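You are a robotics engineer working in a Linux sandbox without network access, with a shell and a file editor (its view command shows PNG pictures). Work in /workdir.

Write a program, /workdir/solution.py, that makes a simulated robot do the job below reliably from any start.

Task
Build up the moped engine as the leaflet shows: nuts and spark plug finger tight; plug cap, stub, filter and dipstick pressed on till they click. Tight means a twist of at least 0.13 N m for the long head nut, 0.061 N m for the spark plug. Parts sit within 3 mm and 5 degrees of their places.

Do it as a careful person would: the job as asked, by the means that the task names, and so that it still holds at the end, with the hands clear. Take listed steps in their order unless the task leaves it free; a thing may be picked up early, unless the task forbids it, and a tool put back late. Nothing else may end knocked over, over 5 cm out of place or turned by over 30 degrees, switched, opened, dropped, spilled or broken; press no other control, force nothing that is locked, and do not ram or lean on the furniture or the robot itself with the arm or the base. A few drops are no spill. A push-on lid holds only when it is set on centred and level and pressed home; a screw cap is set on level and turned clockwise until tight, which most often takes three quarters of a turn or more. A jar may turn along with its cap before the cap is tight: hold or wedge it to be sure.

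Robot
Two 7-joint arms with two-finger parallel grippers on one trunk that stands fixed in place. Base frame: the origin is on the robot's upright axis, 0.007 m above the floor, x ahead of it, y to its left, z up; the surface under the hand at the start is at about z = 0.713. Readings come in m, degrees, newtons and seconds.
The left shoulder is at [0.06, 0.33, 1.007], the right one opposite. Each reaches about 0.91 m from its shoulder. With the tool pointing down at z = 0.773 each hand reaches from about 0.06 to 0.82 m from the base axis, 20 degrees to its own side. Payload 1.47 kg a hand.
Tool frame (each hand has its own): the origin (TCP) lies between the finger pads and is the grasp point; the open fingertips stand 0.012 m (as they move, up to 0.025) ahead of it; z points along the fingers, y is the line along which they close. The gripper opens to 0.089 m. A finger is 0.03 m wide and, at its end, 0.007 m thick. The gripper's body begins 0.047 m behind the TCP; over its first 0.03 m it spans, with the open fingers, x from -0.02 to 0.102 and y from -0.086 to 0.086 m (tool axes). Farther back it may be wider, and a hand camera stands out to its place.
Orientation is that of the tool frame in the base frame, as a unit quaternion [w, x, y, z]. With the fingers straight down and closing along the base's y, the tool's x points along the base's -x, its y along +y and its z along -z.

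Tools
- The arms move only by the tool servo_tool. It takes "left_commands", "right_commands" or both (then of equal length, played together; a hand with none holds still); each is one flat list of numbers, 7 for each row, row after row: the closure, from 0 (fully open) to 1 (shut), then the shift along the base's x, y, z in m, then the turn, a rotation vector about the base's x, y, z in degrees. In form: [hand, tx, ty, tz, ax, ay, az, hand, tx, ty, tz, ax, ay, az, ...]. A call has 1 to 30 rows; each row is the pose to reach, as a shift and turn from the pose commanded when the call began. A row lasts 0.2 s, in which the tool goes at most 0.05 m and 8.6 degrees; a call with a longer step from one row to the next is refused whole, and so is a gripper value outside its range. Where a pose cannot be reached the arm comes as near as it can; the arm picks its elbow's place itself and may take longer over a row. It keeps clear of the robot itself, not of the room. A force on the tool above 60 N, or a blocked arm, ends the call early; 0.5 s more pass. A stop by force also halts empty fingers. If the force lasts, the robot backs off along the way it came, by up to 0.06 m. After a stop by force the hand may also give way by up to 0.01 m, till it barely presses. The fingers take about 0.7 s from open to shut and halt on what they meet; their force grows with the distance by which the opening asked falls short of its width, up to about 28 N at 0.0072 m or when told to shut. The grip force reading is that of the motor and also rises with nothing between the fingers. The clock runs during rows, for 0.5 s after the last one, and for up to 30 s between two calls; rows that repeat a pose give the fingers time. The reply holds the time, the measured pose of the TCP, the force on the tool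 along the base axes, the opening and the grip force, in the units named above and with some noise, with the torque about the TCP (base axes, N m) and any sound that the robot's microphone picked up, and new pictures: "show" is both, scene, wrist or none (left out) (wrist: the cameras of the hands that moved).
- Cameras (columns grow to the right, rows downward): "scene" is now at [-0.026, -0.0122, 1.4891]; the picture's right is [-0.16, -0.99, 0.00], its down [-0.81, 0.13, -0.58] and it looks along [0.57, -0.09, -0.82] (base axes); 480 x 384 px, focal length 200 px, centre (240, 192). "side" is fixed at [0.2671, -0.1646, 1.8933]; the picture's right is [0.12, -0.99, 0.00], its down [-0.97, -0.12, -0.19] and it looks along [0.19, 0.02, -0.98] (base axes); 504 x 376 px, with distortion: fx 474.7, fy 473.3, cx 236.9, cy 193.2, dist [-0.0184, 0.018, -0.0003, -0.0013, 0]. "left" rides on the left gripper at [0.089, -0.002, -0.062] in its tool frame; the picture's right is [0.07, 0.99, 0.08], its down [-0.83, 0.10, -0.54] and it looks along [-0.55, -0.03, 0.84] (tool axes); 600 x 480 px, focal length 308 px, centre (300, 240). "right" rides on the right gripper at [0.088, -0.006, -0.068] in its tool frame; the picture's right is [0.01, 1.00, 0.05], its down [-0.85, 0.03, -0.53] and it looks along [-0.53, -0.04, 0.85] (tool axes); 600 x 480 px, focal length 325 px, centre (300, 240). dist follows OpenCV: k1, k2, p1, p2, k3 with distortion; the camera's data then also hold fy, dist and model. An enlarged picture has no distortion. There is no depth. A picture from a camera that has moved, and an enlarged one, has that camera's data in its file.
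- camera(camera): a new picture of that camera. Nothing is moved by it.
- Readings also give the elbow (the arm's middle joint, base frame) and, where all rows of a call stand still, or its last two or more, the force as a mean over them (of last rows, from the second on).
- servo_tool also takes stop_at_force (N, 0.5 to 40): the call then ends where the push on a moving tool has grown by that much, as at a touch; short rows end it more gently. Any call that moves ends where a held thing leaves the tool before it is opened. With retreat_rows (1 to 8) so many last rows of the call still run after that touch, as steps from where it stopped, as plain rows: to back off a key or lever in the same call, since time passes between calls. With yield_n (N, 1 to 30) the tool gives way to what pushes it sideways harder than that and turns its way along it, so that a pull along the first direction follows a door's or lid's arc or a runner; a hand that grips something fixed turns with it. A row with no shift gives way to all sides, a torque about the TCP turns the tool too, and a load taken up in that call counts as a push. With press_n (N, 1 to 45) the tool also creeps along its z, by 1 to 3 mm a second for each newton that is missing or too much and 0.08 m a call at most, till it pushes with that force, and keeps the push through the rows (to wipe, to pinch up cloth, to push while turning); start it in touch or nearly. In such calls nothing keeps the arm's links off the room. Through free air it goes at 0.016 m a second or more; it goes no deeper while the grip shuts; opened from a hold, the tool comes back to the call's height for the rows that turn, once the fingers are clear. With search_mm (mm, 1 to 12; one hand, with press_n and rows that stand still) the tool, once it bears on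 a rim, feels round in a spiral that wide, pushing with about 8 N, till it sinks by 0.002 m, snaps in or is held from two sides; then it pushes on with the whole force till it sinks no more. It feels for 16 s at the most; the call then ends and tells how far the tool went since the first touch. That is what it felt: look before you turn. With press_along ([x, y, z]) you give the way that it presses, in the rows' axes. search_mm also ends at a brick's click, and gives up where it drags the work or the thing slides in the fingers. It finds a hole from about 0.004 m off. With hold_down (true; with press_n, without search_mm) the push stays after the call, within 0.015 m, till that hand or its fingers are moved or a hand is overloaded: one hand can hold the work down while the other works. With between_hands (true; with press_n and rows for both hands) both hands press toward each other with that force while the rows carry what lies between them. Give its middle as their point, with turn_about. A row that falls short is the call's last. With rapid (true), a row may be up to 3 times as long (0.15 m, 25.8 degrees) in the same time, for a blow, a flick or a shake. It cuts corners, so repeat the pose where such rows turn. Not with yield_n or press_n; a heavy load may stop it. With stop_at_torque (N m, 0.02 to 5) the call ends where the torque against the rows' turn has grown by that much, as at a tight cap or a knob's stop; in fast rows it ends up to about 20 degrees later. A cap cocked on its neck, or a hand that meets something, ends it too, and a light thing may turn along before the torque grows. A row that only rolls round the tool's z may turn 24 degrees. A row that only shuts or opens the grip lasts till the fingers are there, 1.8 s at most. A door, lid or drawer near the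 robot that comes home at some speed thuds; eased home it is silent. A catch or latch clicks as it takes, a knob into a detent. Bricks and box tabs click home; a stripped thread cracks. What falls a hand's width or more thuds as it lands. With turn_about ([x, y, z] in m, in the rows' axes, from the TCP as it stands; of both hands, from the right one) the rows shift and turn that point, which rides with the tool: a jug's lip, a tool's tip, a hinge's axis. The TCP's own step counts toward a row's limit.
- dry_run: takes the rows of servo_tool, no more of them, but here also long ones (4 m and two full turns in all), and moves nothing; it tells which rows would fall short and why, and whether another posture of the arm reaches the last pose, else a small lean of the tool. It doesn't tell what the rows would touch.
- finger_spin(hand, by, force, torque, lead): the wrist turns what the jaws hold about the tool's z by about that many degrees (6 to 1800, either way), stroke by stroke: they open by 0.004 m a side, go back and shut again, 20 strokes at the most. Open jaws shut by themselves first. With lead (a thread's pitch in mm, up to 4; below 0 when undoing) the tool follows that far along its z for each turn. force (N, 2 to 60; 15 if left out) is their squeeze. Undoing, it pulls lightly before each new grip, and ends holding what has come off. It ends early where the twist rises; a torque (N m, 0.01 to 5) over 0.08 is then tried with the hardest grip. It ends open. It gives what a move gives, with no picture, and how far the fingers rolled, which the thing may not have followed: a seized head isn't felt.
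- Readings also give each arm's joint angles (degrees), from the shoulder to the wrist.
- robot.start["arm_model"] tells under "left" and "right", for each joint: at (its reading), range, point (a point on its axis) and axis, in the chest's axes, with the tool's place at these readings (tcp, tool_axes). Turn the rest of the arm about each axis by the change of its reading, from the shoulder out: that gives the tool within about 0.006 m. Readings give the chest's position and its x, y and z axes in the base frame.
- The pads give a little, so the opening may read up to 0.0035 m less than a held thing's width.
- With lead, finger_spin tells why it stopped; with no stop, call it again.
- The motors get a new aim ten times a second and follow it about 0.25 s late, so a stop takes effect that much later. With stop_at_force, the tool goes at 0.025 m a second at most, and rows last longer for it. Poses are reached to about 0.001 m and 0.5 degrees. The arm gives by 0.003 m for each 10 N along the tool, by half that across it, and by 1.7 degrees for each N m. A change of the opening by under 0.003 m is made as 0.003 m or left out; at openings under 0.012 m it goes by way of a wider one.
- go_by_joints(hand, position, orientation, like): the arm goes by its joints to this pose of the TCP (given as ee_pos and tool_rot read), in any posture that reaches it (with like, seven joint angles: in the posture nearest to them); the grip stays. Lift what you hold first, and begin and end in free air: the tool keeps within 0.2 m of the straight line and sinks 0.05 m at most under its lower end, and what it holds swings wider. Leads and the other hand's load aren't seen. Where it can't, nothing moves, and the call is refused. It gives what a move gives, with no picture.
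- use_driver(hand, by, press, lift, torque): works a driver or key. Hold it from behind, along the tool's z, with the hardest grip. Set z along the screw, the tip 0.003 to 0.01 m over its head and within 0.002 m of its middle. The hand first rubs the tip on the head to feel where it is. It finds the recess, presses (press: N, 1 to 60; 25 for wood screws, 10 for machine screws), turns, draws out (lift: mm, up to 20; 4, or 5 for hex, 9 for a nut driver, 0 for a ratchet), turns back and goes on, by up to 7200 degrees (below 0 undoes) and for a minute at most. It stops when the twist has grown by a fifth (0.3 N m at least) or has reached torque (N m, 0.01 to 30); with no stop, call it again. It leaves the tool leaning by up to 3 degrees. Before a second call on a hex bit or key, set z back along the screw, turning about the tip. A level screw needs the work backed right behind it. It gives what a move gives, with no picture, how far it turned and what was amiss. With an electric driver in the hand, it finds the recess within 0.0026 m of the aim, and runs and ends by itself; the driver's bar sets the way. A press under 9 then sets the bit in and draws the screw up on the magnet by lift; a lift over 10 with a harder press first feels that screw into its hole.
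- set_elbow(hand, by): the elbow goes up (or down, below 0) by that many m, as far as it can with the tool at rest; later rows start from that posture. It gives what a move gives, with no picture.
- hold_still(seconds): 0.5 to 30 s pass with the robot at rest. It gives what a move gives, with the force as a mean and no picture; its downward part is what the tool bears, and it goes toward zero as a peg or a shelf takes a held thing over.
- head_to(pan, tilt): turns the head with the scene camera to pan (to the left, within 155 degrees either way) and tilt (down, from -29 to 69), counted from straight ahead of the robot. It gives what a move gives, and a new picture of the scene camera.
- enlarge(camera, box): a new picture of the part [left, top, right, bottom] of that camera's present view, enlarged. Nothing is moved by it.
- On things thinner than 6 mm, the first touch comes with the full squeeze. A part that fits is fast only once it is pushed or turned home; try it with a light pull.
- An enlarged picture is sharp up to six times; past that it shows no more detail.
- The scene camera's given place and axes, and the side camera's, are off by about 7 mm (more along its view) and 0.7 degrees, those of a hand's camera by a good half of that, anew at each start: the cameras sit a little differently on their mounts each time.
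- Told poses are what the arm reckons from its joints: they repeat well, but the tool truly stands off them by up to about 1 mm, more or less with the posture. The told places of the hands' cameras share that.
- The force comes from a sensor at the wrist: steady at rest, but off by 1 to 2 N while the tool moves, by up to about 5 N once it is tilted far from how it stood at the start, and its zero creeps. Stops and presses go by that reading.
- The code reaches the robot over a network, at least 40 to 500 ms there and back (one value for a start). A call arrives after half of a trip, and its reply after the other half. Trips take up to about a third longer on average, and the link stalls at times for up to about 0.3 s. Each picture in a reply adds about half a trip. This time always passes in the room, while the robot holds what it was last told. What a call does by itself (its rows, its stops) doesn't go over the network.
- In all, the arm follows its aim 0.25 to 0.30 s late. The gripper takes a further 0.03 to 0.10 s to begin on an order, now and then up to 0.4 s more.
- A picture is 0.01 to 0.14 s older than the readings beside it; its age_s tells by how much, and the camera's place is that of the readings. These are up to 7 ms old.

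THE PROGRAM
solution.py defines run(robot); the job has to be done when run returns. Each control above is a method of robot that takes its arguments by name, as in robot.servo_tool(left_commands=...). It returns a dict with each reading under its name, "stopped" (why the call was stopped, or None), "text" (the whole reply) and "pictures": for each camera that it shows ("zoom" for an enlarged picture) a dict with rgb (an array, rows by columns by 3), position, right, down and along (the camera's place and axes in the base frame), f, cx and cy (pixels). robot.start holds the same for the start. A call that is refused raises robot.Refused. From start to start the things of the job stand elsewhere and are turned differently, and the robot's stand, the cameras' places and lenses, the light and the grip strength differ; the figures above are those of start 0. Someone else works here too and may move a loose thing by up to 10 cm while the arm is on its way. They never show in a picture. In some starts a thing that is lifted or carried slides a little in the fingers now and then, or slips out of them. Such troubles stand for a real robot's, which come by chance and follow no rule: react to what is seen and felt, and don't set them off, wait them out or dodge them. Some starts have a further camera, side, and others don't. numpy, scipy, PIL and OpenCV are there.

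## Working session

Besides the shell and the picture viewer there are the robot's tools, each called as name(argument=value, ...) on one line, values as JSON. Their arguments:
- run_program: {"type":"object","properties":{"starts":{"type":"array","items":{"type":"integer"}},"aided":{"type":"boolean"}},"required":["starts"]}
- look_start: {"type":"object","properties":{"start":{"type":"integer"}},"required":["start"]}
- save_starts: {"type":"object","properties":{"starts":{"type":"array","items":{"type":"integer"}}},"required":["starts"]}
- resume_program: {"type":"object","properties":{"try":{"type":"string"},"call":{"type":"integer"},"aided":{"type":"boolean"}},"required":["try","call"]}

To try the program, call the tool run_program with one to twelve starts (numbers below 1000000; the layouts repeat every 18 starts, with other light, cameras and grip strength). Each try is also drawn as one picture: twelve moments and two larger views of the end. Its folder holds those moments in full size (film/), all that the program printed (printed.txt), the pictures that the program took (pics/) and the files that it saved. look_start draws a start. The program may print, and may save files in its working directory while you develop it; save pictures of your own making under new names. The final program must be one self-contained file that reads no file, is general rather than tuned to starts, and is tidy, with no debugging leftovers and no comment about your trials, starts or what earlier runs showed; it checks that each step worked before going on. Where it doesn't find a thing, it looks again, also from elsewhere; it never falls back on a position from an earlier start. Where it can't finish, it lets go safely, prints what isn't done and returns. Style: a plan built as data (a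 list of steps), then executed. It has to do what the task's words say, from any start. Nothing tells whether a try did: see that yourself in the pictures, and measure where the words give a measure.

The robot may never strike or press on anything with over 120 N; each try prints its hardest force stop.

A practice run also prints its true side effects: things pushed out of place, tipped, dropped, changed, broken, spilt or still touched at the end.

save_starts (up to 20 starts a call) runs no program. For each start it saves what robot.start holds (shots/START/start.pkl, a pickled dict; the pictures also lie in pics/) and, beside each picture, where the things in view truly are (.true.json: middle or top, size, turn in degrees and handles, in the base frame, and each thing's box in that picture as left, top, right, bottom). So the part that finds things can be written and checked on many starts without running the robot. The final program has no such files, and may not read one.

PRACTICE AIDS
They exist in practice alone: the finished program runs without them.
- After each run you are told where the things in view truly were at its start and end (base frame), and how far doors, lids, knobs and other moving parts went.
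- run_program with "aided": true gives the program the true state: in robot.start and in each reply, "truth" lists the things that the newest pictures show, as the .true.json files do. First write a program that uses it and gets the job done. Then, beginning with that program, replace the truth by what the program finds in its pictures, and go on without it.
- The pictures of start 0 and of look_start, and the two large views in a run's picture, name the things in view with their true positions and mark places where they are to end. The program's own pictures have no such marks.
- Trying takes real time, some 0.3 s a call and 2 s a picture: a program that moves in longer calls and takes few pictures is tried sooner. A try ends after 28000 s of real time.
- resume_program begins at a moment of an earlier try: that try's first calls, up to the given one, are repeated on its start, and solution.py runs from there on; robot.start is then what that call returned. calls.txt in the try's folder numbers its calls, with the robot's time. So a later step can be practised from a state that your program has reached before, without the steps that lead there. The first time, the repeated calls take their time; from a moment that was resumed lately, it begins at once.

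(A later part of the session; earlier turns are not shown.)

```bash
cd /workdir && ls && wc -l src/*.py && cat src/80_plan.py src/90_job.py
```

```text
data
dev
pics
runs
shots
solution.py
src
start0
tmp
    71 src/10_geometry.py
   117 src/20_shapes.py
   169 src/30_views.py
    96 src/35_fitting.py
   122 src/40_parts.py
   300 src/50_bench.py
   137 src/60_body.py
   286 src/70_arm.py
    42 src/80_plan.py
   593 src/90_job.py
  1933 total
# ---------------------------------------------------------------- the plan (mm in the engine's frame)

# How a part is held: at which heights, how wide it is there, how far the fingertips reach past that,
# how far the hand may lean, how hard it may push (N), and how far it is turned from the part's sides (degrees).
Hold = namedtuple("Hold", "heights width depth lean push skew", defaults=[8, 0])

# A part is slid down the studs by level fingers, so far open along the engine and across it.
Slide = namedtuple("Slide", "gaps")

# A part is pushed down the studs by the fingertips, that far apart, on its top, which lies at that height.
Push = namedtuple("Push", "height gap")

# A part is screwed with the fingertips at that height on it, on a thread of that pitch, up to that twist (N m).
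Screw = namedtuple("Screw", "height pitch torque")

# A part is pressed on its top, which lies at that height, till it clicks.
Press = namedtuple("Press", "height")

# seat: where the part ends; mouth: the height at which it meets what it goes onto;
# loose: how far above its seat it is guided well enough to be let go; fasten: what is done to it then.
Step = namedtuple("Step", "kind hold seat mouth loose fasten", defaults=[None])

PLAN = [
    Step(BASE_GASKET, Hold([0.75], 58, 5, 30), (0, 0, DECK), STUD_TOP, 60, Slide((52, 56.5))),
    Step(BARREL, Hold([58], 60, 8, 30, 16), (0, 0, 101.5), STUD_TOP, 2, Push(66, 44)),
    Step(HEAD_GASKET, Hold([0.75], 58, 4, 20), (0, 0, 167.5), STUD_TOP, 9, Push(1.5, 44)),
    Step(HEAD, Hold([14], 60, 7, 30), (0, 0, 169), STUD_TOP, 2, Push(22, 20)),
    *(Step(WASHER, Hold([2], 15.3, 3, 10), (*stud, 191), STUD_TOP, 12) for stud in STUDS),
    *(Step(NUT, Hold([16, 20], 15, 7, 55), (*stud, 195), STUD_TOP, 8, Screw(11, 1, 0.2)) for stud in STUDS),
    Step(PLUG, Hold([48, 54], 12, 7, 55), (0, 0, 179), 191, 7, Screw(46, 1.25, 0.12)),
    Step(CAP, Hold([18, 24], 20.4, 9, 55), (0, 0, 228), 238, 4, Press(44)),
    Step(STUB, Hold([16], 36, 4, 30), (*INTAKE, 80.4), CASE_TOP, 4, Press(29)),
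    Step(DIPSTICK, Hold([40, 46], 21.2, 8, 55), (*OIL_HOLE, 60), CASE_TOP, 10, Press(49)),
    Step(FILTER, Hold([34], 43.8, 9, 30), (*INTAKE, 99.8), 109.4, 4, Press(46)),
]

# Tool poses from which the left hand surveys the table, as x, y, z, yaw and lean; the right hand mirrors them.
SURVEY = [(0.36, 0.42, 1.05, 180, 35), (0.6, 0.42, 1.05, 180, 35), (0.66, 0.12, 1.08, 180, 38),
          (0.38, 0.1, 1.05, 180, 28), (0.5, 0.2, 1.05, 100, 10), (0.45, 0.24, 1.08, 20, 5),
          (0.5, 0.22, 1.05, 260, 0), (0.58, 0.03, 1.08, 230, 20)]


# ---------------------------------------------------------------- doing the job

def hand_pose(yaw, lean):
    """Fingers down, then leaning with the camera on the upper side if the lean is positive."""
    return turn(Z, yaw) @ turn(Y, lean) @ DOWN


def grasp_pose(lean, width, depth):
    """The tool pose with the origin amid the pads, whose lowest corner is then that far below it."""
    slope, side = np.tan(np.radians(abs(lean))) + 1e-9, np.copysign(1, lean)
    chord = -depth * slope, min(depth / slope, 2 * HALF_FINGER * np.hypot(1, slope) - depth * slope)
    corner = side * np.mean(chord), 0, -depth
    return shift(corner) @ hand_pose(0, lean) @ shift(side * HALF_FINGER, 0, -fingertip(width))


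def awkwardness(grasp, part):
    """Grows as the hand leans, both where it takes the part and where it will hold it upright."""
    return (angle(grasp[:3, 2], -part.pose[:3, 2]) ** 2 + angle(grasp[:3, 2], -Z) ** 2 / 2) / 80 ** 2


def pick_way(grasp):
    return [grasp @ shift(-by * Z) for by in (0.06, 0.025, 0.003)] + [raised(grasp, 0.004)]


class Job:
    def __init__(self, robot):
        self.robot, self.bench = robot, Bench()
        self.arms = right, left = [Arm(robot, self.bench, name) for name in ("right", "left")]
        right.other, left.other = left, right
        self.last, self.setbacks, self.rest, self.searched = right, 0, None, []

    def easiest(self, costs):
        """The index of the least cost. After a setback it is a fairly low one, so that the next try differs."""
        costs = costs + min(0.15 * self.setbacks, 0.5) * CHANCE.random(np.shape(costs))
        if not np.isfinite(costs).any():
            raise Trouble("there is no room for a hand")
        return np.unravel_index(costs.argmin(), costs.shape)

    def turn_to(self, arm):
        arm.other.park()
        self.last = arm
        return arm

    def go(self, ways, gap, but=(), extra=0):
        """Takes a hand, so far open, to the start of the easiest of the ways. Returns its arm and the way's number."""
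        which, k = self.easiest([arm.costs(ways, gap, but) + extra for arm in self.arms])
        arm = self.turn_to(self.arms[which])
        arm.travel(*ways[k])
        arm.set_gap(gap)
        return arm, k

    # ---- finding the parts

    def overview(self):
        picture = self.robot.head_to(pan=0, tilt=52)["pictures"]["scene"]
        return View(picture, told_pose(picture))

    def sweep(self, arm):
        """Views of the table from all round that arm's side; after a setback, from somewhat different places."""
        views, scatter = [], CHANCE.normal(0, (0.03, 0.03, 0, 15, 3), np.shape(SURVEY))
        self.turn_to(arm).set_gap(FULL_GAP)
        for x, y, z, yaw, lean in SURVEY + scatter * (self.setbacks > 0):
            options = [[shift(x, arm.side * (y - by), z) @ hand_pose(arm.side * yaw, lean)] for by in (0, 0.07, 0.14)]
            costs = arm.costs(options, FULL_GAP) + (0, 0.1, 0.2)
            if np.isfinite(costs.min()):
                arm.travel(*options[costs.argmin()])
                views.append(arm.look())
        arm.park()
        return views

    def feel_engine(self):
        """How much higher than it was seen the crankcase's top is felt to be."""
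        spot = apply(self.bench.engine.pose, np.multiply((*BARE_CASE, CASE_TOP), self.bench.size)) + fingertip(0) * Z
        ways = [[shift(spot + by * Z) @ hand_pose(yaw, 0) for by in (0.05, 0.009)] for yaw in range(0, 360, 30)]
        arm, k = self.go(ways, 0)
        arm.move(ways[k][1])
        touched = arm.feel(raised(ways[k][1], -0.018), 3, 0.004)
        error = arm.tool[2, 3] - spot[2]
        print("  felt engine", round(error / MM, 1))  #D
        arm.move(ways[k][0])
        if not touched:
            raise Trouble("the engine is not where it seemed to be")
        return error

    def survey(self):
        """Finds the table, the engine and the kit, and trues up the hand cameras on the way."""
        bench, spots = self.bench, []
        bench.find_table(self.overview())
        bench.keep_above(220)
        for arm in self.arms:
            arm.park()
        overview = self.overview()
        bench.find_table(overview)
        sweeps = {arm: self.sweep(arm) for arm in self.arms}
        for arm, own in sweeps.items():
            correction, seen = calibrate(own)
            arm.adjust(own, correction)
            spots += list(seen)
        views = sum(sweeps.values(), [])
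        bench.find_engine(views, np.array(spots))
        bench.find_leaflet(overview, views)
        bench.keep_above(75)
        bench.lift(self.feel_engine())
        for arm, own in sweeps.items():
            print("  camera off", round(bench.height_error(own) / MM, 1))  #D
            arm.adjust(own, shift(bench.height_error(own) * Z))
        bench.find_table(overview, views)
        bench.find_kit(views)
        bench.unexplored = []

    def view_of(self, part):
        """Takes a hand to where its camera sees the part from close by."""
        poses = [shift(part.middle) @ hand_pose(yaw, lean) @ shift(-0.02, 0, -distance)
                 for distance in (0.13, 0.22) for lean in (20, 0, 40) for yaw in range(0, 360, 30)]
        return self.view_from(poses, np.repeat([0, 0.1, 0.1, 0.2, 0.3, 0.3], 12), part)

    def view_from(self, poses, costs, part):
        """A view of the part from the easiest of the tool poses from which nothing hides it."""
        points = apply(part.pose, part.shape.corners[::5])
        hidden = [np.any([t.hides(points, apply(T, self.last.eye), -MM) for t in self.bench.things(part)], 0).mean()
                  for T in poses]
        arm = self.go([[T] for T in poses], 0.06, extra=costs + 3 * np.array(hidden))[0]
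        return arm.look(part.middle + grid(*[part.shape.radius + 0.01] * 2))

    def inspect(self, part):
        """Looks at a part from close by, from two sides if in doubt, and corrects its pose. Tells if it is there."""
        bench, kind, views, level = self.bench, part.kind, [self.view_of(part)], part.bottom - self.bench.height
        rests = [resting(part.shape, part.pose, level)]
        fit = bench.recognise(kind, part.middle, views, rests, 8 * MM, bench.fixtures, (3, 3, 0, 0, 0, 8))
        note("locate", part, fit, views)  #D
        if fit.score < 0.55 or self.setbacks:
            beside = [self.last.tool @ shift(by * Y) for by in (-0.08, 0.08, -0.04, 0.04)]
            views.append(self.view_from(beside, (0, 0, 0.5, 0.5), part))
            rests += [resting(part.shape, turn(Y, tilt), z) for tilt in sorted({tilt for tilt, _ in kind.rests})
                      for z in np.unique(np.maximum(level + np.arange(-10, 11, 5) * MM, 0))]
            fit = bench.recognise(kind, part.middle, views, rests, 15 * MM, bench.fixtures, (3, 3, 2, 4, 4, 8))
            note("again", part, fit, views)  #D
            print("  lies", round(angle(fit.pose[:3, 2], Z), 1), round((Thing(part.shape, fit.pose).bottom - bench.height) / MM, 1))  #D
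        part.pose = fit.pose
        if part.bottom < bench.height + 2 * MM:
            part.pose = raised(part.pose, bench.height - part.bottom)
        return fit.score > 0.42

    def look_round(self, arm):
        """Whole views from above where the hand is."""
        views, place = [], np.r_[arm.tool[:2, 3], self.bench.height]
        for lean in (35, 10, -5):
            options = [[shift(place) @ hand_pose(yaw, lean) @ shift(-0.3 * Z)] for yaw in range(0, 360, 30)]
            with suppress(Trouble):
                views.append(self.go(options, FULL_GAP)[0].look())
        return views

    def leads(self, kind):
        """What may be a loose part of that kind: one that is known, then what views from near and far suggest."""
        def promise(fit):
            return fit.score * 0.6 ** sum(norm(fit.pose[:3, 3] - place) < 0.015 for place in self.searched)

        bench = self.bench
        yield from [part for part in bench.all_of(kind) if part not in bench.mounted][:1]
        for look in (lambda: self.look_round(self.last), lambda: sum(map(self.sweep, self.arms), [])):
            views, trusted = look(), bench.fixtures if self.setbacks % 3 == 2 else bench.things()
            fits = bench.find(kind, views, 1, trusted) if views else []
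            print("  leads", [(round(f.score, 2), f.pose[:3, 3].round(3)) for f in fits[:3]])  #D
            for fit in sorted((fit for fit in fits if fit.score > 0.2), key=promise, reverse=True)[:3]:
                self.searched.append(fit.pose[:3, 3])
                bench.parts.append(Thing(bench.shape(kind), fit.pose, kind))
                yield bench.parts[-1]

    def locate(self, kind):
        """A loose part of that kind, just seen from close by."""
        for part in self.leads(kind):
            try:
                is_there = self.inspect(part)
            finally:
                self.bench.parts.remove(part)
            if is_there:
                self.bench.confirm(part)
                return part
        raise Trouble(f"no {kind.name} is to be seen")

    # ---- taking and putting

    def seat(self, step):
        return self.bench.engine.pose @ shift(np.multiply(step.seat, self.bench.size))

    def height(self, part, step):
        """How far the part is above its seat, in mm of the nominal size."""
        return (part.pose - self.seat(step))[2, 3] / self.bench.size

    def seat_way(self, step, tool):
        """The way to a tool pose that holds the part in its seat; it begins where the camera sees past the part."""
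        size = self.bench.size
        clear, loose = (step.mouth - step.seat[2]) * size, step.loose * size
        away = unit(np.maximum(tool[:3, :3] @ (-0.85, 0, -0.53), (-1, -1, 0)))
        way = [raised(tool, by) for by in (clear + 0.025, clear, (clear + loose) / 2, loose)]
        return [shift(0.075 * away) @ way[0], *way] if step.hold.width > 50 else way

    def grasps(self, part, hold):
        """Families of tool poses that grip the part where it rests; those of one family hold it alike."""
        size, floor, frame = self.bench.size, self.bench.height, np.eye(4)
        if part.tilt < 40:
            frame, families = pose(part.pose[:3, :3]), [range(0, 360, part.kind.period or 15)]
        else:
            families = heading(part.pose[:, 2 if part.tilt < 150 else 0]) + np.array([[0], [180]])
        ends = (0, -26, 26) if part.is_flat and part.bottom < floor + 8 * MM else (0,)
        for yaws, x, z, lean in itertools.product(families, ends, hold.heights, (0, 10, 20, 30, 42, 54, -10, -20, -30)):
            if abs(lean) <= hold.lean:
                point = apply(part.pose, z * size * Z)
                depth = hold.depth * size if part.is_flat else min(hold.depth * size, point[2] - floor - 0.5 * MM)
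                grasp = shift(x * size * X) @ grasp_pose(lean, hold.width * size, depth)
                yield [shift(point) @ frame @ turn(Z, yaw + hold.skew) @ grasp for yaw in yaws]

    def choose(self, part, hold, places, way, extra):
        """The easiest way to take the part to one of the places: its cost, the arm, the grasp and the place."""
        width, families = hold.width * self.bench.size, np.array(list(self.grasps(part, hold)))
        grasps, options = families.reshape(-1, 4, 4), [(np.finfo(float).max, None, None, None)]
        for arm in self.arms:
            picks = arm.costs([pick_way(grasp) for grasp in grasps], width + OPENING, [part])
            picks[self.bench.crowding(carried(grasps, arm.hand(width)), [part]).max(1) > 1.35] = np.inf
            for family, pick in zip(families, picks.reshape(len(families), -1)):
                if np.isfinite(pick.min()):
                    grasp = family[self.easiest(pick)[0]]
                    put = arm.costs([way(tool) for tool in places @ inv(part.pose) @ grasp], width + OPENING, [part])
                    options.append((extra(grasp) + pick.min() + put.min(), arm, grasp, places[put.argmin()]))
        return options[self.easiest([option[0] for option in options])[0]]

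    def pick(self, arm, part, grasp, hold):
        bench, width = self.bench, hold.width * self.bench.size
< truncated lines 293-367 >
... self.bench.size + OPENING, self.bench.free_places(part, part.pose)
        grasps = [family[0] for family in self.grasps(part, step.hold)]
        handy = inv(part.pose) @ min(grasps, key=lambda grasp: awkwardness(grasp, part))
        onward = np.min([arm.costs([pick_way(T) for T in places @ handy], gap, [part])
                         + arm.costs([self.seat_way(step, T) for T in seats @ handy], gap, [part]).min()
                         for arm in self.arms], 0)
        return places[np.argsort(onward)[:12]]

    def set_aside(self, part, step, seats):
        """Moves a part that lies awkwardly to a handier place; one that has tumbled is turned toward upright."""
        if part.tilt < step.hold.lean + 45:
            choices = [self.handy_places(part, step, seats)]
        else:
            choices = [self.bench.free_places(part, turn(Y, tilt))[:36] for tilt in (0, 90, -90)]
        for places, hold in itertools.product(choices, (step.hold, *self.makeshift_holds(part, step.hold))):
            cost, arm, grasp, _ = self.choose(part, hold, places, pick_way, lambda g: angle(g[:3, 2], -Z) / 200)
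            if arm:
                print("  aside", round(angle(places[0][:3, 2], Z)), hold.skew, round(cost, 2), arm.name, round(angle(grasp[:3, 2], -Z)))  #D
                self.pick(arm, part, grasp, hold)
                return self.put_down(arm, places)
        raise Trouble(f"there is no room to grip the {part.kind.name}")

    def drag_to_edge(self, part):
        """Drags a gasket that lies too flat to be gripped, with a fingertip on each side of its bore."""
        gap, (lanes, costs) = 44 * self.bench.size, self.bench.lanes(part)
        over = part.top - self.bench.height + 4 * MM
        ways = [raised(lane @ hand_pose(yaw, 0), fingertip(gap) + over) for lane in lanes for yaw in range(0, 360, 90)]
        arm, k = self.go([[raised(way[0], 0.05), *way] for way in ways], gap, [part], np.repeat(costs, 4))
        print("  drag", costs[k // 4].round(2), ways[k][::2, :2, 3].round(3).tolist())  #D
        arm.feel(raised(ways[k][0], -over - 2 * MM), speed=0.012)
        for goal in ways[k][1:]:
            arm.check(arm.straight(raised(goal, (arm.aim - goal)[2, 3]), 0.04, press_n=5))
            print("  dragged", ((raised(arm.tool, over) - goal)[:3, 3] / MM).round(1), arm.force.round())  #D
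        part.pose = lanes[k // 4][-1]
        arm.move(raised(arm.tool, 0.05))

    def insert(self, arm, step, turned):
        """Brings the held part over its seat, feels it onto what guides it, slides it down and lets go."""
        bench, part = self.bench, arm.held
        clear = step.mouth - step.seat[2]

        def tool(height=0):
            return raised(self.seat(step) @ turned @ inv(arm.grip), height * bench.size)

        def report(tag):  #D
            print("  " + tag, ((part.pose - self.seat(step))[:3, 3] / bench.size).round(1))  #D
        def lower():
            heights = np.arange(step.loose, -4, -0.5)
            hand = np.r_[arm.hand(arm.gap), arm.hand(arm.gap + OPENING)]
            free = bench.crowding(carried(np.array([tool(h) for h in heights]), hand), [part]).max(1) < 0.85
            lowest = heights[max(np.cumprod(free).sum() - 1, 0)]
            arm.move(tool(clear + 20))
            touched = arm.feel(tool(clear + 3)) or arm.feel(tool(lowest), speed=0.012)
            touched = touched or self.height(part, step) > lowest + 1
            report(f"low {lowest} felt")  #D
            if self.measure_grip(arm) and self.height(part, step) > clear - 15:
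                return False
            if touched and clear - 4 < self.height(part, step) < clear + 3.5:
                arm.bear_down(8, 2, search_mm=3)
                report("searched")  #D
            elif touched and step.loose < self.height(part, step) < clear:
                arm.bear_down(step.hold.push, 10, yield_n=2)
                report("pushed")  #D
            astray = norm((part.pose - self.seat(step))[:2, 3])
            return self.height(part, step) < clear - 3 and astray < 4 * MM

        arm.travel(*self.seat_way(step, tool()))
        for attempt in range(4):
            self.measure_grip(arm)
            bench.sight_engine(arm.look(apply(self.seat(step), grid(0.05, 0.05) + clear * bench.size * Z)), arm.name)
            with suppress(Slipped):
                if not lower():
                    arm.move(raised(arm.tool, (clear + 20 - self.height(part, step)) * bench.size))
                    arm.move(self.seat_way(step, tool())[0])
                    continue
            arm.release()
            part.pose = arm.tool @ arm.grip
            arm.move(raised(arm.tool, (clear + 30 - self.height(part, step)) * bench.size))
            return
        raise Trouble(f"the {part.kind.name} does not go on")

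    def bring(self, step):
        """Finds the part and leaves it on what guides it to its seat."""
        turns = np.array([turn(Z, by) for by in range(0, 360, 180 if step.kind.period == 180 else 15)])
        seats = self.seat(step) @ turns
        for tolerable in (1.3, 2, 3, 3):
            part = self.locate(step.kind)
            cost, arm, grasp, seat = self.choose(part, step.hold, seats, lambda tool: self.seat_way(step, tool),
                                                 lambda g: 1.5 * awkwardness(g, part))
            print("  plan", arm and (round(cost, 2), arm.name, round(angle(grasp[:3, 2], -Z)), round(angle(grasp[:3, 2], -part.pose[:3, 2]))))  #D
            if cost < tolerable:
                self.pick(arm, part, grasp, step.hold)
                self.insert(arm, step, inv(self.seat(step)) @ seat)
                return part
            if part.is_flat:
                self.drag_to_edge(part)
            else:
                self.set_aside(part, step, seats)
        raise Trouble(f"the {step.kind.name} cannot be taken to its seat")

    # ---- fastening

    def find_on_seat(self, arm, part, step):
        """Sees where on the way down to its seat the part is."""
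        bench = self.bench
        view = arm.look(apply(self.seat(step), part.shape.middle + grid(0.05, 0.05) + step.loose / 3 * bench.size * Z))
        bench.sight_engine(view, arm.name)
        seat, screens = self.seat(step), bench.fixtures
        poses = [seat @ turn(Z, by) for by in (range(0, 60, 6) if part.kind.period == 60 else [0])]
        heights = np.arange(-4, step.mouth - step.seat[2], 0.5)[:, None, None] * bench.size * Z
        offsets = heights + grid(1.2 * MM, 0.4 * MM, [unit(np.cross(seat[:3, 3] - view.eye, Z))])
        fit = search(part.shape, poses, offsets.reshape(-1, 3), [view], 0.6 * MM, screens, 200)[0]
        fit = refine(part.shape, fit.pose, [view], (0.1, 0.1, 2, 0.5, 0.5, 3), 1.5 * MM, screens)
        if part.kind.hue:
            fit = bench.by_colour(part.kind, fit, [view], screens)
        note("after", Thing(part.shape, seat, part.kind), fit, [view], screens=screens)  #D
        if fit.score < 0.27:
            raise Trouble(f"the {part.kind.name} is not on its seat")
        part.pose = fit.pose

    def come_over(self, part, step, height, gap):
        """Takes a hand upright over the part. Returns the arm, and the pose with its fingertips at that height."""
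        def tool(yaw):
            tips = (self.height(part, step) + height) * self.bench.size + fingertip(gap)
            return raised(self.seat(step), tips) @ hand_pose(yaw, 0)

        yaws, clear = range(0, 360, 30), max(step.mouth - step.seat[2] - height, 0) * self.bench.size
        arm, k = self.go([[raised(tool(yaw), by) for by in (clear + 0.04, 0.004)] for yaw in yaws], gap, [part])
        self.find_on_seat(arm, part, step)
        return arm, tool(yaws[k])

    def slide(self, part, step):
        """Pushes a gasket down the studs with the edges of both fingers, which are level if there is room."""
        size, gaps = self.bench.size, np.tile(step.fasten.gaps, 4) * self.bench.size

        def way(k):
            lean, past_middle = (90, 14 * MM) if k < 4 else (78, 2 * MM)
            down = (self.seat(step) @ shift(1.5 * size * Z) @ hand_pose(90 * k, lean)
                    @ shift(HALF_FINGER, 0, past_middle - fingertip(gaps[k])))
            return [raised(down, 0.055) @ shift(-0.06 * Z), *(raised(down, by) for by in (0.055, 0.025, 0.002))]

        arm, k = self.go([way(k) for k in range(8)], 0.066, [part], np.repeat([0, 1], 4))
        self.bench.sight_engine(arm.look(), arm.name)
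        home = not arm.feel(way(k)[1])
        if home:
            self.bench.sight_engine(arm.look(), arm.name)
            arm.set_gap(gaps[k])
            home = arm.shove(raised(way(k)[-1], -0.002))
            arm.feel(raised(arm.tool, 0.008), 20)
            arm.set_gap(0.066)
            arm.move(way(k)[1])
        arm.move(way(k)[0])
        if not home:
            raise Trouble(f"the {part.kind.name} sticks")

    def push(self, part, step):
        arm, tool = self.come_over(part, step, step.fasten.height, step.fasten.gap * self.bench.size)
        above = arm.tool
        home = arm.shove(raised(tool, -self.height(part, step) * self.bench.size))
        arm.move(above)
        if not home:
            raise Trouble(f"the {part.kind.name} sticks")

    def screw(self, part, step):
        arm, tool = self.come_over(part, step, step.fasten.height, step.hold.width * self.bench.size + OPENING)
        arm.move(raised(tool, 0.025))
        stopped = "in the way" if arm.feel(tool) else ""
        for _ in range(4):
            stopped = stopped or arm.call("finger_spin", hand=arm.name, by=1800, lead=step.fasten.pitch,
                                          torque=step.fasten.torque)
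        print("  spun", ((arm.tool - tool)[:3, 3] / MM).round(1))  #D
        arm.set_gap(step.hold.width * self.bench.size + OPENING)
        arm.move(raised(arm.tool, 0.045))
        if "torque asked for" not in stopped:
            raise Trouble(f"the {part.kind.name} is not tight")

    def press(self, part, step):
        """Presses a part home. If it makes no click, it is tried with a pull and then pressed once more."""
        if not self.clicks_home(part, step):
            fast = self.holds_fast(part, step)
            if not self.clicks_home(part, step) and not fast:
                raise Trouble(f"the {part.kind.name} has not clicked")

    def clicks_home(self, part, step):
        """Pushes on a part's top, harder and harder, and tells whether it was heard or felt to click."""
        arm, tool = self.come_over(part, step, step.fasten.height, 0)
        arm.move(raised(tool, 8 * MM))
        arm.clicks = 0
        arm.feel(raised(tool, -10 * MM), speed=0.008)
        before = arm.tool[2, 3]
        print("  touched", ((arm.tool - tool)[:3, 3] / MM).round(1))  #D
        for force in (15, 30, 45):
            if not arm.clicks:
                arm.bear_down(force, 8, yield_n=2)
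                print("  pressed", force, ((arm.tool - tool)[:3, 3] / MM).round(1), arm.force.round())  #D
        if not arm.clicks:
            arm.feel(raised(arm.aim, -5 * MM), 7, 0.002)
            print("  pressed more", ((arm.tool - tool)[:3, 3] / MM).round(1), arm.force.round())  #D
        arm.bear_down(3, 12, yield_n=2)
        clicked = arm.clicks or before - arm.tool[2, 3] > 0.8 * MM
        print("  sunk", round((before - arm.tool[2, 3]) / MM, 1))  #D
        arm.move(raised(tool, 0.04))
        return clicked

    def holds_fast(self, part, step):
        """Tries a part with a light pull."""
        gap = step.hold.width * self.bench.size + OPENING
        arm, tool = self.come_over(part, step, step.hold.heights[0] - step.hold.depth, gap)
        arm.feel(tool)
        arm.set_gap(0)
        fast = arm.feel(raised(tool, 5 * MM), 2, 0.004)
        print("  pulled", fast, ((arm.tool - tool)[:3, 3] / MM).round(1))  #D
        fast = fast and (arm.tool - tool)[2, 3] < 1.5 * MM
        arm.set_gap(gap)
        arm.move(raised(tool, 0.05))
        return fast

    def finish(self, part, step):
        """Fastens the part and makes sure that it is home. What will not slide is left for the next part to push."""
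        fasten = {Slide: self.slide, Push: self.push, Screw: self.screw, Press: self.press}.get(type(step.fasten))
        for tries_left in (3, 2, 1, 0):
            left_to_next = fasten == self.slide and not tries_left
            try:
                if fasten and not left_to_next:
                    fasten(part, step)
                elif tries_left < 3:
                    self.view_of(part)
                self.find_on_seat(self.last, part, step)
                if abs(self.height(part, step)) > (2.7 if fasten == self.screw else 6) and not left_to_next:
                    raise Trouble(f"the {part.kind.name} is not home")
                part.pose = shift(self.seat(step)[:3, 3]) @ turn(Z, heading(part.pose[:, 0]))
                return self.bench.mounted.append(part)
            except Trouble as trouble:
                if not tries_left:
                    raise
                self.setback(trouble)

    # ---- the steps

    def setback(self, trouble):
        """Counts a trouble, and takes an empty hand off what it may touch."""
        print(f"Setback: {trouble}.")
        self.setbacks += 1
        arm = self.last
        if not arm.held and self.bench.crowding(carried(arm.tool[None], arm.hand(arm.gap))).max() > 0:
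            with suppress(Trouble):
                arm.set_gap(arm.gap + 4 * MM)
                arm.straight(raised(arm.tool, 0.06), 0.025)

    def let_go(self):
        """Sets down what a hand may hold: on the bare table if it gets there, else on what is below it."""
        for arm in self.arms:
            if arm.held:
                with suppress(Trouble):
                    self.put_down(arm, self.bench.free_places(arm.held, self.rest))
            if arm.held:
                with suppress(Trouble):
                    above = arm.tool
                    arm.feel(raised(above, self.bench.height - arm.held.bottom))
                    arm.release()
                    arm.move(above)

    def fit(self, step):
        self.finish(self.bring(step), step)

    def persist(self, action, *arguments):
        """Tries an action till it works or has met too many setbacks."""
        self.setbacks, self.searched = 0, []
        while True:
            try:
                return action(*arguments)
            except Trouble as trouble:
                self.setback(trouble)
                self.let_go()
                if self.setbacks >= 14:
                    raise


def run(robot):
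    job, steps = Job(robot), list(PLAN)
    try:
        job.persist(job.survey)
        while steps:
            job.persist(job.fit, steps[0])
            steps.pop(0)
        print("The engine is built up.")
    except Trouble as trouble:
        print(f"Stopped: {trouble}. Not done: {', '.join(step.kind.name for step in steps)}.")
    for arm in (job.last, job.last.other):
        with suppress(Trouble):
            arm.park()
```

```bash
cd /workdir && cat src/70_arm.py src/60_body.py
```

```text
# ---------------------------------------------------------------- moving an arm

OPENING, SQUEEZE = 9 * MM, 12 * MM
LET_SLIP = "left the tool"
CHANCE = np.random.default_rng(0)


class Slipped(Trouble):
    """What the hand held has left it."""


class Refusal(Trouble):
    """The robot would not do as it was asked."""


def between(A, B, share):
    """The pose that far along the straight way from A to B."""
    change = Rotation.from_rotvec(share * turn_between(A, B), degrees=True).as_matrix()
    return pose(change @ A[:3, :3], A[:3, 3] + share * (B - A)[:3, 3])


def shortest_path(nodes, is_free):
    """The postures that lead from the first node to the second along free edges, if there are any."""
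    lengths = abs(nodes[:, None] - nodes).max(2) + 0.2 * norm(nodes[:, None] - nodes, axis=2) + 40
    free, path = set(), [0]
    while path[-1] != 1:
        a, b = path[-1], dijkstra(lengths, indices=1, return_predecessors=True)[1][path[-1]]
        if b < 0:
            return []
        if (a, b) in free or is_free(np.linspace(nodes[a], nodes[b], int(lengths[a, b] / 5))):
            free.add((a, b))
            path.append(b)
        else:
            lengths[a, b] = lengths[b, a] = np.inf
            path = [0]
    return list(nodes[path[1:]])


def closure(gap):
    return float(np.clip(1 - gap / FULL_GAP, 0, 1))


class Arm:
    """One arm with its hand and camera: what it last read, and the ways to move it."""

    def __init__(self, robot, bench, name):
        self.robot, self.bench, self.name, self.side = robot, bench, name, 1 if name == "left" else -1
        start = robot.start
        self.chain = Chain(start["arm_model"][name], pose(np.transpose(start["chest axes"]), start["chest position"]))
        self.clicks = 0
        self.read(start)
        self.lens = start["pictures"][name]
        self.mounts, self.fix = [inv(self.tool) @ told_pose(self.lens)], np.eye(4)
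        self.eye = tuple(self.mounts[0][:3, 3])
        self.aim, self.closure, self.parked = self.tool, closure(self.gap), self.bulk()
        self.held = self.grip = self.held_width = self.other = None

    def read(self, reply):
        self.joints, self.force, self.torque, self.gap, (w, x, y, z), position = (
            np.array(reply[f"{self.name}_{key}"])[()]
            for key in ("joint angles", "wrist_force", "torque", "finger_gap", "tool_rot", "ee_pos"))
        self.force = np.array(reply.get(f"{self.name}_mean force", self.force))
        self.tool = pose(Rotation.from_quat([x, y, z, w]).as_matrix(), position)
        self.clicks += any(sound in str(reply.get("heard")) for sound in ("click", "snap"))

    def call(self, control, aim=None, **arguments):
        """Runs a control and tells why it stopped early, if it did. Keeps track of the aim and of what is held."""
        try:
            reply = getattr(self.robot, control)(**arguments)
        except self.robot.Refused as refusal:
            raise Refusal(f"the {self.name} arm refused: {refusal}")
        self.read(reply)
        stopped = reply["stopped"] or ""
        if LET_SLIP in stopped:
            self.read(self.robot.hold_still(seconds=0.5))
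        arrived = aim is not None and not stopped and norm((aim - self.tool)[:3, 3]) < 2 * MM
        self.aim = between(aim, self.tool, 0.4) if arrived else self.tool
        if self.held:
            self.held.pose = self.tool @ self.grip
            if self.gap < self.held_width - 5 * MM:
                part, self.held = self.held, None
                part.pose = raised(part.pose, self.bench.height - part.bottom)
                raise Slipped(f"the {part.kind.name} slipped out")
        return stopped

    # ---- looking

    @property
    def mount(self):
        """The camera's told pose in the tool frame."""
        mounts = np.array(self.mounts)
        return pose(Rotation.from_matrix(mounts[:, :3, :3]).mean().as_matrix(), mounts[:, :3, 3].mean(0))

    def adjust(self, views, correction):
        """Corrects the camera's pose, for these views and all later ones."""
        self.fix = self.fix @ correction
        for view in views:
            view.camera = view.camera @ correction

    def look(self, points=None):
        """A view from where the hand is: the whole picture, or as much of it as shows the points."""
        if points is None:
            picture = self.robot.camera(camera=self.name)["pictures"][self.name]
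        else:
            whole = View(self.lens, self.tool @ self.mount @ self.fix)
            pixels = whole.project(points)
            half = whole.size * np.clip((np.ptp(pixels, axis=0) / whole.size).max(), 0.2, 1) / 2
            middle = ((pixels.min(0) + pixels.max(0)) / 2).clip(half, whole.size - half)
            box = np.r_[middle - half, middle + half].round(2).tolist()
            picture = self.robot.enlarge(camera=self.name, box=box)["pictures"]["zoom"]
        self.mounts.append(inv(self.tool) @ told_pose(picture))
        self.tool = told_pose(picture) @ inv(self.mount)
        return View(picture, told_pose(picture) @ self.fix, [Thing(finger_shape(self.gap), self.tool)])

    # ---- room to move

    def hand(self, gap, part=None, grip=None):
        """The hand, with a part in it, as balls in the tool frame."""
        group = hand_balls(round(gap, 4), self.eye)
        if part is None:
            return group
        load = balls(part.shape.corners.min(0) / MM, part.shape.corners.max(0) / MM + 8 * Z, 4)
        return np.r_[group, carried(grip[None], load)[0]]

    def bulk(self):
        """The arm with its hand, as it stands, as a few balls."""
        return np.r_[self.chain.links(self.joints[None])[0, :, :4], [[*apply(self.tool, -0.07 * Z), 0.11]]]

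    def link_crowding(self, joints):
        """How near the arm's links come to the room and to the other, parked arm, for each link in each posture."""
        links, others = self.chain.links(joints), self.other.parked
        gaps = norm(links[:, :, None, :3] - others[:, :3], axis=3) - others[:, 3] - links[:, :, None, 3]
        return np.maximum(self.bench.crowding(links, [self.held]), 1 - gaps.min(2) / 0.15)

    def postures(self, ways):
        """For each way, a list of tool poses, the easiest joint angles to begin it in, and how hard it is then."""
        ways = np.array(ways)
        index, first = self.chain.postures(ways[:, 0])
        joints, hardness = first, np.zeros(len(index))
        for k in range(ways.shape[1] if len(index) else 0):
            joints, reached = self.chain.solve(ways[index, k], joints)
            hardness = np.max([hardness, self.chain.strain(joints), self.link_crowding(joints).max(1), ~reached], 0)
        cost = np.where(hardness < 0.8, hardness ** 2, np.inf)
        cost += abs(first[:, 2]) / 500 + abs(first[:, 4]) / 1000 + abs(first - self.joints).max(1, initial=0) / 1500
        chosen, costs = np.zeros((len(ways), 7)), np.full(len(ways), np.inf)
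        order = np.argsort(-cost)
        chosen[index[order]], costs[index[order]] = first[order], cost[order]
        return chosen, costs

    def costs(self, ways, gap, but=()):
        """How awkward each of the ways is for the hand, so far open, and for the arm; infinite if impossible."""
        ways, hand = np.array(ways), self.hand(gap)
        costs, live = np.zeros(len(ways)), np.arange(len(ways))
        for poses in ways.transpose(1, 0, 2, 3)[::-1]:
            costs[live] = np.maximum(costs[live], self.bench.crowding(carried(poses[live], hand), but).max(1))
            live = live[costs[live] < 0.85]
        total = np.full(len(ways), np.inf)
        if len(live):
            total[live] = costs[live] ** 2 + self.postures(ways[live])[1]
        return total

    def lifted(self, joints):
        """Postures with the hand higher than in this one, and nearer to the shoulder where it has to be."""
        T = self.chain.forward(joints[None])[0][0]
        inward = unit((self.chain.shoulder - T[:3, 3]) * (1, 1, 0))
        found = []
        for rise in (0.06, 0.16, max(0.22, self.bench.height + 0.4 - T[2, 3])):
            targets = np.array([shift(rise * Z + by * inward) @ T for by in (0, 0.04, 0.1, 0.18, -0.08)])
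            options, reached = self.chain.solve(targets, np.tile(joints, (len(targets), 1)), swivel=0)
            found += list(options[reached & (self.chain.strain(options) < 0.75)][:1])
        return found

    def route(self, goal):
        """Postures that lead to the goal through free air, with as much room as can be had."""
        hand = self.hand(self.gap, self.held, self.grip).copy()
        hand[:, 4] = 50 * MM

        def crowding(joints):
            poses = self.chain.forward(joints)[0]
            return np.c_[self.link_crowding(joints), self.bench.crowding(carried(poses, hand), [self.held]).max(1)]

        ends = np.array([self.joints, goal])
        near, far = map(self.lifted, ends)
        nodes = [*ends, *near, *far]
        for one, other in itertools.permutations(near[-1:] + far[-1:], 2):
            nodes += [np.r_[one[:4], other[4:]], np.r_[other[0], one[1:]]]
        for end, swing in itertools.product(ends, (*ends[:, 0], 25, 50)):
            nodes.append(np.r_[swing, -30, 0, 115, end[4:]])
        at_ends = crowding(ends)
        for tolerable in (0.5, 0.6, 0.7) if at_ends[1].max() < 0.97 else ():
            allowed = np.maximum(at_ends.max(0) + 0.02, tolerable)
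            path = shortest_path(np.array(nodes), lambda steps: (crowding(steps) <= allowed).all())
            if path:
                return path
            for end in ends:
                beside = end + CHANCE.normal(0, 15, (80, 7))
                beside = beside[self.chain.strain(beside) < 0.75]
                nodes += list(beside[np.argsort(crowding(beside).max(1) + crowding((beside + end) / 2).max(1))[:5]])
        raise Trouble(f"the {self.name} arm has no free way")

    # ---- moves

    def swing(self, goal, splits=4):
        """Goes to a posture by the joints; in halves if that is refused or the tool would stray far on the way."""
        poses = self.chain.forward(np.linspace(self.joints, goal, 15))[0]
        places = poses[:, :3, 3]
        if (norm(places - np.linspace(places[0], places[-1], 15), axis=1).max() < 0.16
                and places[:, 2].min() > places[[0, -1], 2].min() - 0.035):
            x, y, z, w = Rotation.from_matrix(poses[-1, :3, :3]).as_quat().tolist()
            with suppress(Refusal):
                stopped = self.call("go_by_joints", poses[-1], hand=self.name, position=places[-1].tolist(),
                                    orientation=[w, x, y, z], like=goal.tolist())
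                if LET_SLIP not in stopped:
                    return self.check(stopped)
        if not splits:
            raise Trouble(f"the {self.name} arm found no way")
        self.swing((self.joints + goal) / 2, splits - 1)
        self.swing(goal, splits - 1)

    def travel(self, *way):
        """Goes through free air to the first of these poses, in a posture that suits the later ones too."""
        (goal,), (cost,) = self.postures([way])
        if np.isinf(cost):
            raise Trouble(f"the place is out of the {self.name} arm's reach")
        for joints in self.route(goal):
            self.swing(joints)

    def park(self):
        spot = shift(0.24, 0.32 * self.side, 1.15) @ turn(Z, 180) @ DOWN
        if norm(spot - self.tool) > 0.05:
            self.travel(spot)
        self.parked = self.bulk()

    def check(self, stopped):
        if stopped:
            raise Trouble(f"the {self.name} arm {stopped}")

    def servo(self, poses, **options):
        rows = [[self.closure, *(T - self.aim)[:3, 3], *turn_between(self.aim, T)] for T in poses]
        options[f"{self.name}_commands"] = np.ravel(rows).round(5).tolist()
        return self.call("servo_tool", poses[-1], **options)

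    def straight(self, goal, speed, **options):
        """Goes straight to a pose, and on past a stop for a lost thing if nothing has been lost."""
        for _ in range(3):
            rows = max(norm((goal - self.aim)[:3, 3]) / (0.2 * speed), norm(turn_between(self.aim, goal)) / 7, 1)
            shares = np.linspace(0, 1, min(int(np.ceil(rows)), 30) + 1)[1:]
            stopped = self.servo([between(self.aim, goal, share) for share in shares], **options)
            if LET_SLIP not in stopped:
                break
        return stopped

    def move(self, goal):
        self.check(self.straight(goal, 0.025, stop_at_force=15))

    def feel(self, goal, force=4, speed=0.025):
        """Goes straight toward a pose, and tells whether something was in the way."""
        return bool(self.straight(goal, speed, stop_at_force=force))

    def bear_down(self, force, rows, **options):
        """Creeps downward till the hand pushes with that force."""
        self.servo([self.aim] * rows, press_n=force, press_along=[0, 0, -1], **options)

    def shove(self, home):
        """Pushes down toward a pose, as hard as it takes, and eases off. Tells whether the hand has got there."""
        self.feel(raised(home, -4 * MM), 6, 0.012)
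        for force in (12, 20, 28, 36, 45, 45):
            if (self.tool - home)[2, 3] > 1.5 * MM:
                self.bear_down(force, 15, yield_n=2)
                print("  shoved", force, ((self.tool - home)[:3, 3] / MM).round(1))  #D
        self.bear_down(3, 12, yield_n=2)
        print("  eased", ((self.tool - home)[:3, 3] / MM).round(1))  #D
        return abs((self.tool - home)[2, 3]) < 2.8 * MM

    def set_gap(self, gap):
        self.closure = closure(gap)
        self.straight(self.aim, 1)

    def take(self, part):
        self.held, self.grip, self.held_width = part, inv(self.tool) @ part.pose, self.gap

    def release(self):
        self.held = None
        self.set_gap(self.held_width + OPENING)


# ---------------------------------------------------------------- the robot's body

FULL_GAP = 88.7 * MM
HALF_FINGER = 15 * MM


def fingertip(gap):
    """How far the fingertips stand ahead of the TCP at this opening."""
    return np.sqrt(0.055 ** 2 - (gap / 2 - 0.0089) ** 2) - 0.0308


def finger_boxes(gap):
    """Both fingers as boxes in the tool frame: low corner, high corner and the room that each should have (mm)."""
    g, t = gap / 2 / MM, fingertip(gap) / MM
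    one = [((-15, g, t - 16), (15, g + 8, t), 4), ((-15, g, t - 36), (15, g + 14, t - 16), 5),
           ((-15, g, t - 48), (15, g + 24, t - 36), 7), ((-8, g, -100), (8, g + 42, t - 48), 10)]
    return one + [((a[0], -b[1], a[2]), (b[0], -a[1], b[2]), room) for a, b, room in one]


PALM_BOXES = [((-20, -52, -90), (20, 52, -47), 10), ((-38, -55, -150), (38, 55, -77), 12),
              ((-52, -25, -125), (-25, 25, -85), 12)]


def balls(low, high, room, finest=12):
    """A box as balls along its surface: rows of centre, radius and the room that it should have (m)."""
    low, high = np.array(low, float), np.array(high, float)
    radius = min((high - low).min() / 2, finest)
    counts = np.ceil((high - low - 2 * radius) / (1.5 * radius + 2) - 1e-6).astype(int) + 1
    index = np.indices(counts).reshape(3, -1).T
    index = index[((index == 0) | (index == counts - 1)).any(1)]
    centres = low + radius + index / np.maximum(counts - 1, 1) * (high - low - 2 * radius)
    return np.c_[centres, np.tile((radius, room), (len(centres), 1))] * MM


@lru_cache
def hand_balls(gap, eye):
    stalk = np.c_[np.linspace((30 * MM, 0, -115 * MM), eye, 8), np.tile((8 * MM, 12 * MM), (8, 1))]
    return np.concatenate([*(balls(*box, finest=box[2] - 2) for box in finger_boxes(gap)),
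                           *(balls(*box) for box in PALM_BOXES), stalk, [[*eye, 21 * MM, 12 * MM]]])


@lru_cache
def finger_shape(gap):
    return Shape(bulk=[block(b[0] - a[0], b[1] - a[1], a[2], b[2], at=((a[0] + b[0]) / 2, (a[1] + b[1]) / 2))
                       for a, b, _ in finger_boxes(gap) + PALM_BOXES[:1]], size=MM)


def carried(poses, group):
    """A group of balls at each of the poses."""
    moved = np.tile(group, (len(poses), 1, 1))
    moved[..., :3] = group[:, :3] @ poses[:, :3, :3].transpose(0, 2, 1) + poses[:, None, :3, 3]
    return moved


class Chain:
    """An arm's kinematics, worked out for many sets of joint angles at once."""

    # Balls round the links: the joint that each is counted from, its offsets along joint axes, and its radius (mm).
    LINKS = [(0, {2: 80, 1: 60}, 60), (0, {2: 160, 1: 15}, 62), (0, {2: 230}, 58), (3, {}, 58), (3, {3: -65}, 58),
             (4, {4: -320, 3: -65}, 55), (4, {4: -260, 3: -40}, 55), (4, {4: -200, 3: -15}, 55),
             (4, {4: -140, 5: -20}, 55), (4, {4: -80, 5: -70}, 48), (4, {5: -65}, 55), (4, {}, 55),
             (6, {6: -90}, 52), (6, {6: -30}, 58)]

    # The elbow's angle at which the hand comes to the shoulder.
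    FOLDED = 165

    def __init__(self, model, chest):
        self.at = np.array(model["at"])
        self.low, self.high = np.array(model["range"]).T
        self.high[3] = min(self.high[3], self.FOLDED)
        self.points, self.axes = apply(chest, model["point"]), unit(model["axis"]) @ chest[:3, :3].T
        self.tool = chest @ pose(Rotation.from_matrix(np.transpose(model["tool_axes"])).as_matrix(), model["tcp"])
        self.shoulder, self.sense = self.points[0], np.sign(self.axes[0, 2])

    def forward(self, joints):
        """The tool's poses, and the joints' points and axes."""
        T = np.tile(np.eye(4), (len(joints), 1, 1))
        points, axes = [], []
        for point, axis, by in zip(self.points, self.axes, np.radians(joints - self.at).T[:, :, None, None]):
            points.append(T[:, :3, :3] @ point + T[:, :3, 3])
            axes.append(T[:, :3, :3] @ axis)
            cross = np.cross(np.eye(3), axis)
            T[:, :3, :3] = T[:, :3, :3] @ (np.eye(3) + np.sin(by) * cross + (1 - np.cos(by)) * (cross @ cross))
            T[:, :3, 3] = points[-1] - T[:, :3, :3] @ point
        return T @ self.tool, np.stack(points, 1), np.stack(axes, 1)

    def rates(self, joints):
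        T, points, axes = self.forward(joints)
        return T, np.concatenate([np.cross(axes, T[:, None, :3, 3] - points), 0.25 * axes], 2)

    def solve(self, targets, joints, swivel=1.0, rounds=30):
        """Joint angles near the given ones that reach the targets, and whether they do."""
        joints, busy = np.array(joints, float), np.arange(len(joints))
        for _ in range(rounds):
            T, rates = self.rates(joints[busy])
            error = np.c_[targets[busy, :3, 3] - T[:, :3, 3], 0.25 * np.radians(turn_between(T, targets[busy]))]
            rates[:, 2] *= swivel
            step = rates @ np.linalg.solve(rates.transpose(0, 2, 1) @ rates + 1e-4 * np.eye(6), error[..., None])
            step = np.degrees(step[..., 0])
            joints[busy] += step / np.maximum(1, abs(step[:, :6]).max(1, keepdims=True) / 20)
            joints[:, :6] = joints.clip(self.low + 4, self.high - 4)[:, :6]
            busy = busy[norm(error, axis=1) > 0.3 * MM]
            if not len(busy):
                break
        return joints, ~np.isin(np.arange(len(joints)), busy)

    def postures(self, targets):
        """Ways to reach the targets: for each the number of its target, and its joint angles."""
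        wrists = targets[:, :3, 3] - 0.25 * targets[:, :3, 2] - self.shoulder
        seeds = np.array([(k, self.sense * heading(wrist) - swivel, 10, swivel, 100, roll, bend, 0)
                          for k, wrist in enumerate(wrists) if norm(wrist) < 0.73
                          for swivel in (0, -22, 22, -50, 50)
                          for roll, bend in ((0, 70), (0, -30), (-100, 60), (100, 60))]).reshape(-1, 8)
        index = seeds[:, 0].astype(int)
        if not len(index):
            return index, seeds[:, 1:]
        joints, reached = self.solve(targets[index], seeds[:, 1:], swivel=0)
        joints[:, 6] = (joints[:, 6] + 180) % 360 - 180
        index, joints = index[reached], joints[reached]
        distinct = np.unique(np.c_[index, joints // 15], axis=0, return_index=True)[1]
        return index[distinct], joints[distinct]

    def strain(self, joints):
        """0 for an easy posture, 1 where a joint is at its end or the arm can hardly move some way."""
        slack = np.minimum(joints - self.low, self.high - joints).min(1)
        agility = np.linalg.svd(self.rates(joints)[1], compute_uv=False)[:, -1]
        return np.maximum(1 - slack / 20, 1 - agility / 0.1).clip(0)

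    def links(self, joints):
        _, points, axes = self.forward(joints)
        links = np.zeros((len(joints), len(self.LINKS), 5))
        for k, (joint, offsets, radius) in enumerate(self.LINKS):
            links[:, k, :3] = points[:, joint] + sum(self.sense * by * MM * axes[:, a] for a, by in offsets.items())
            links[:, k, 3:] = radius * MM, 60 * MM
        return links
```

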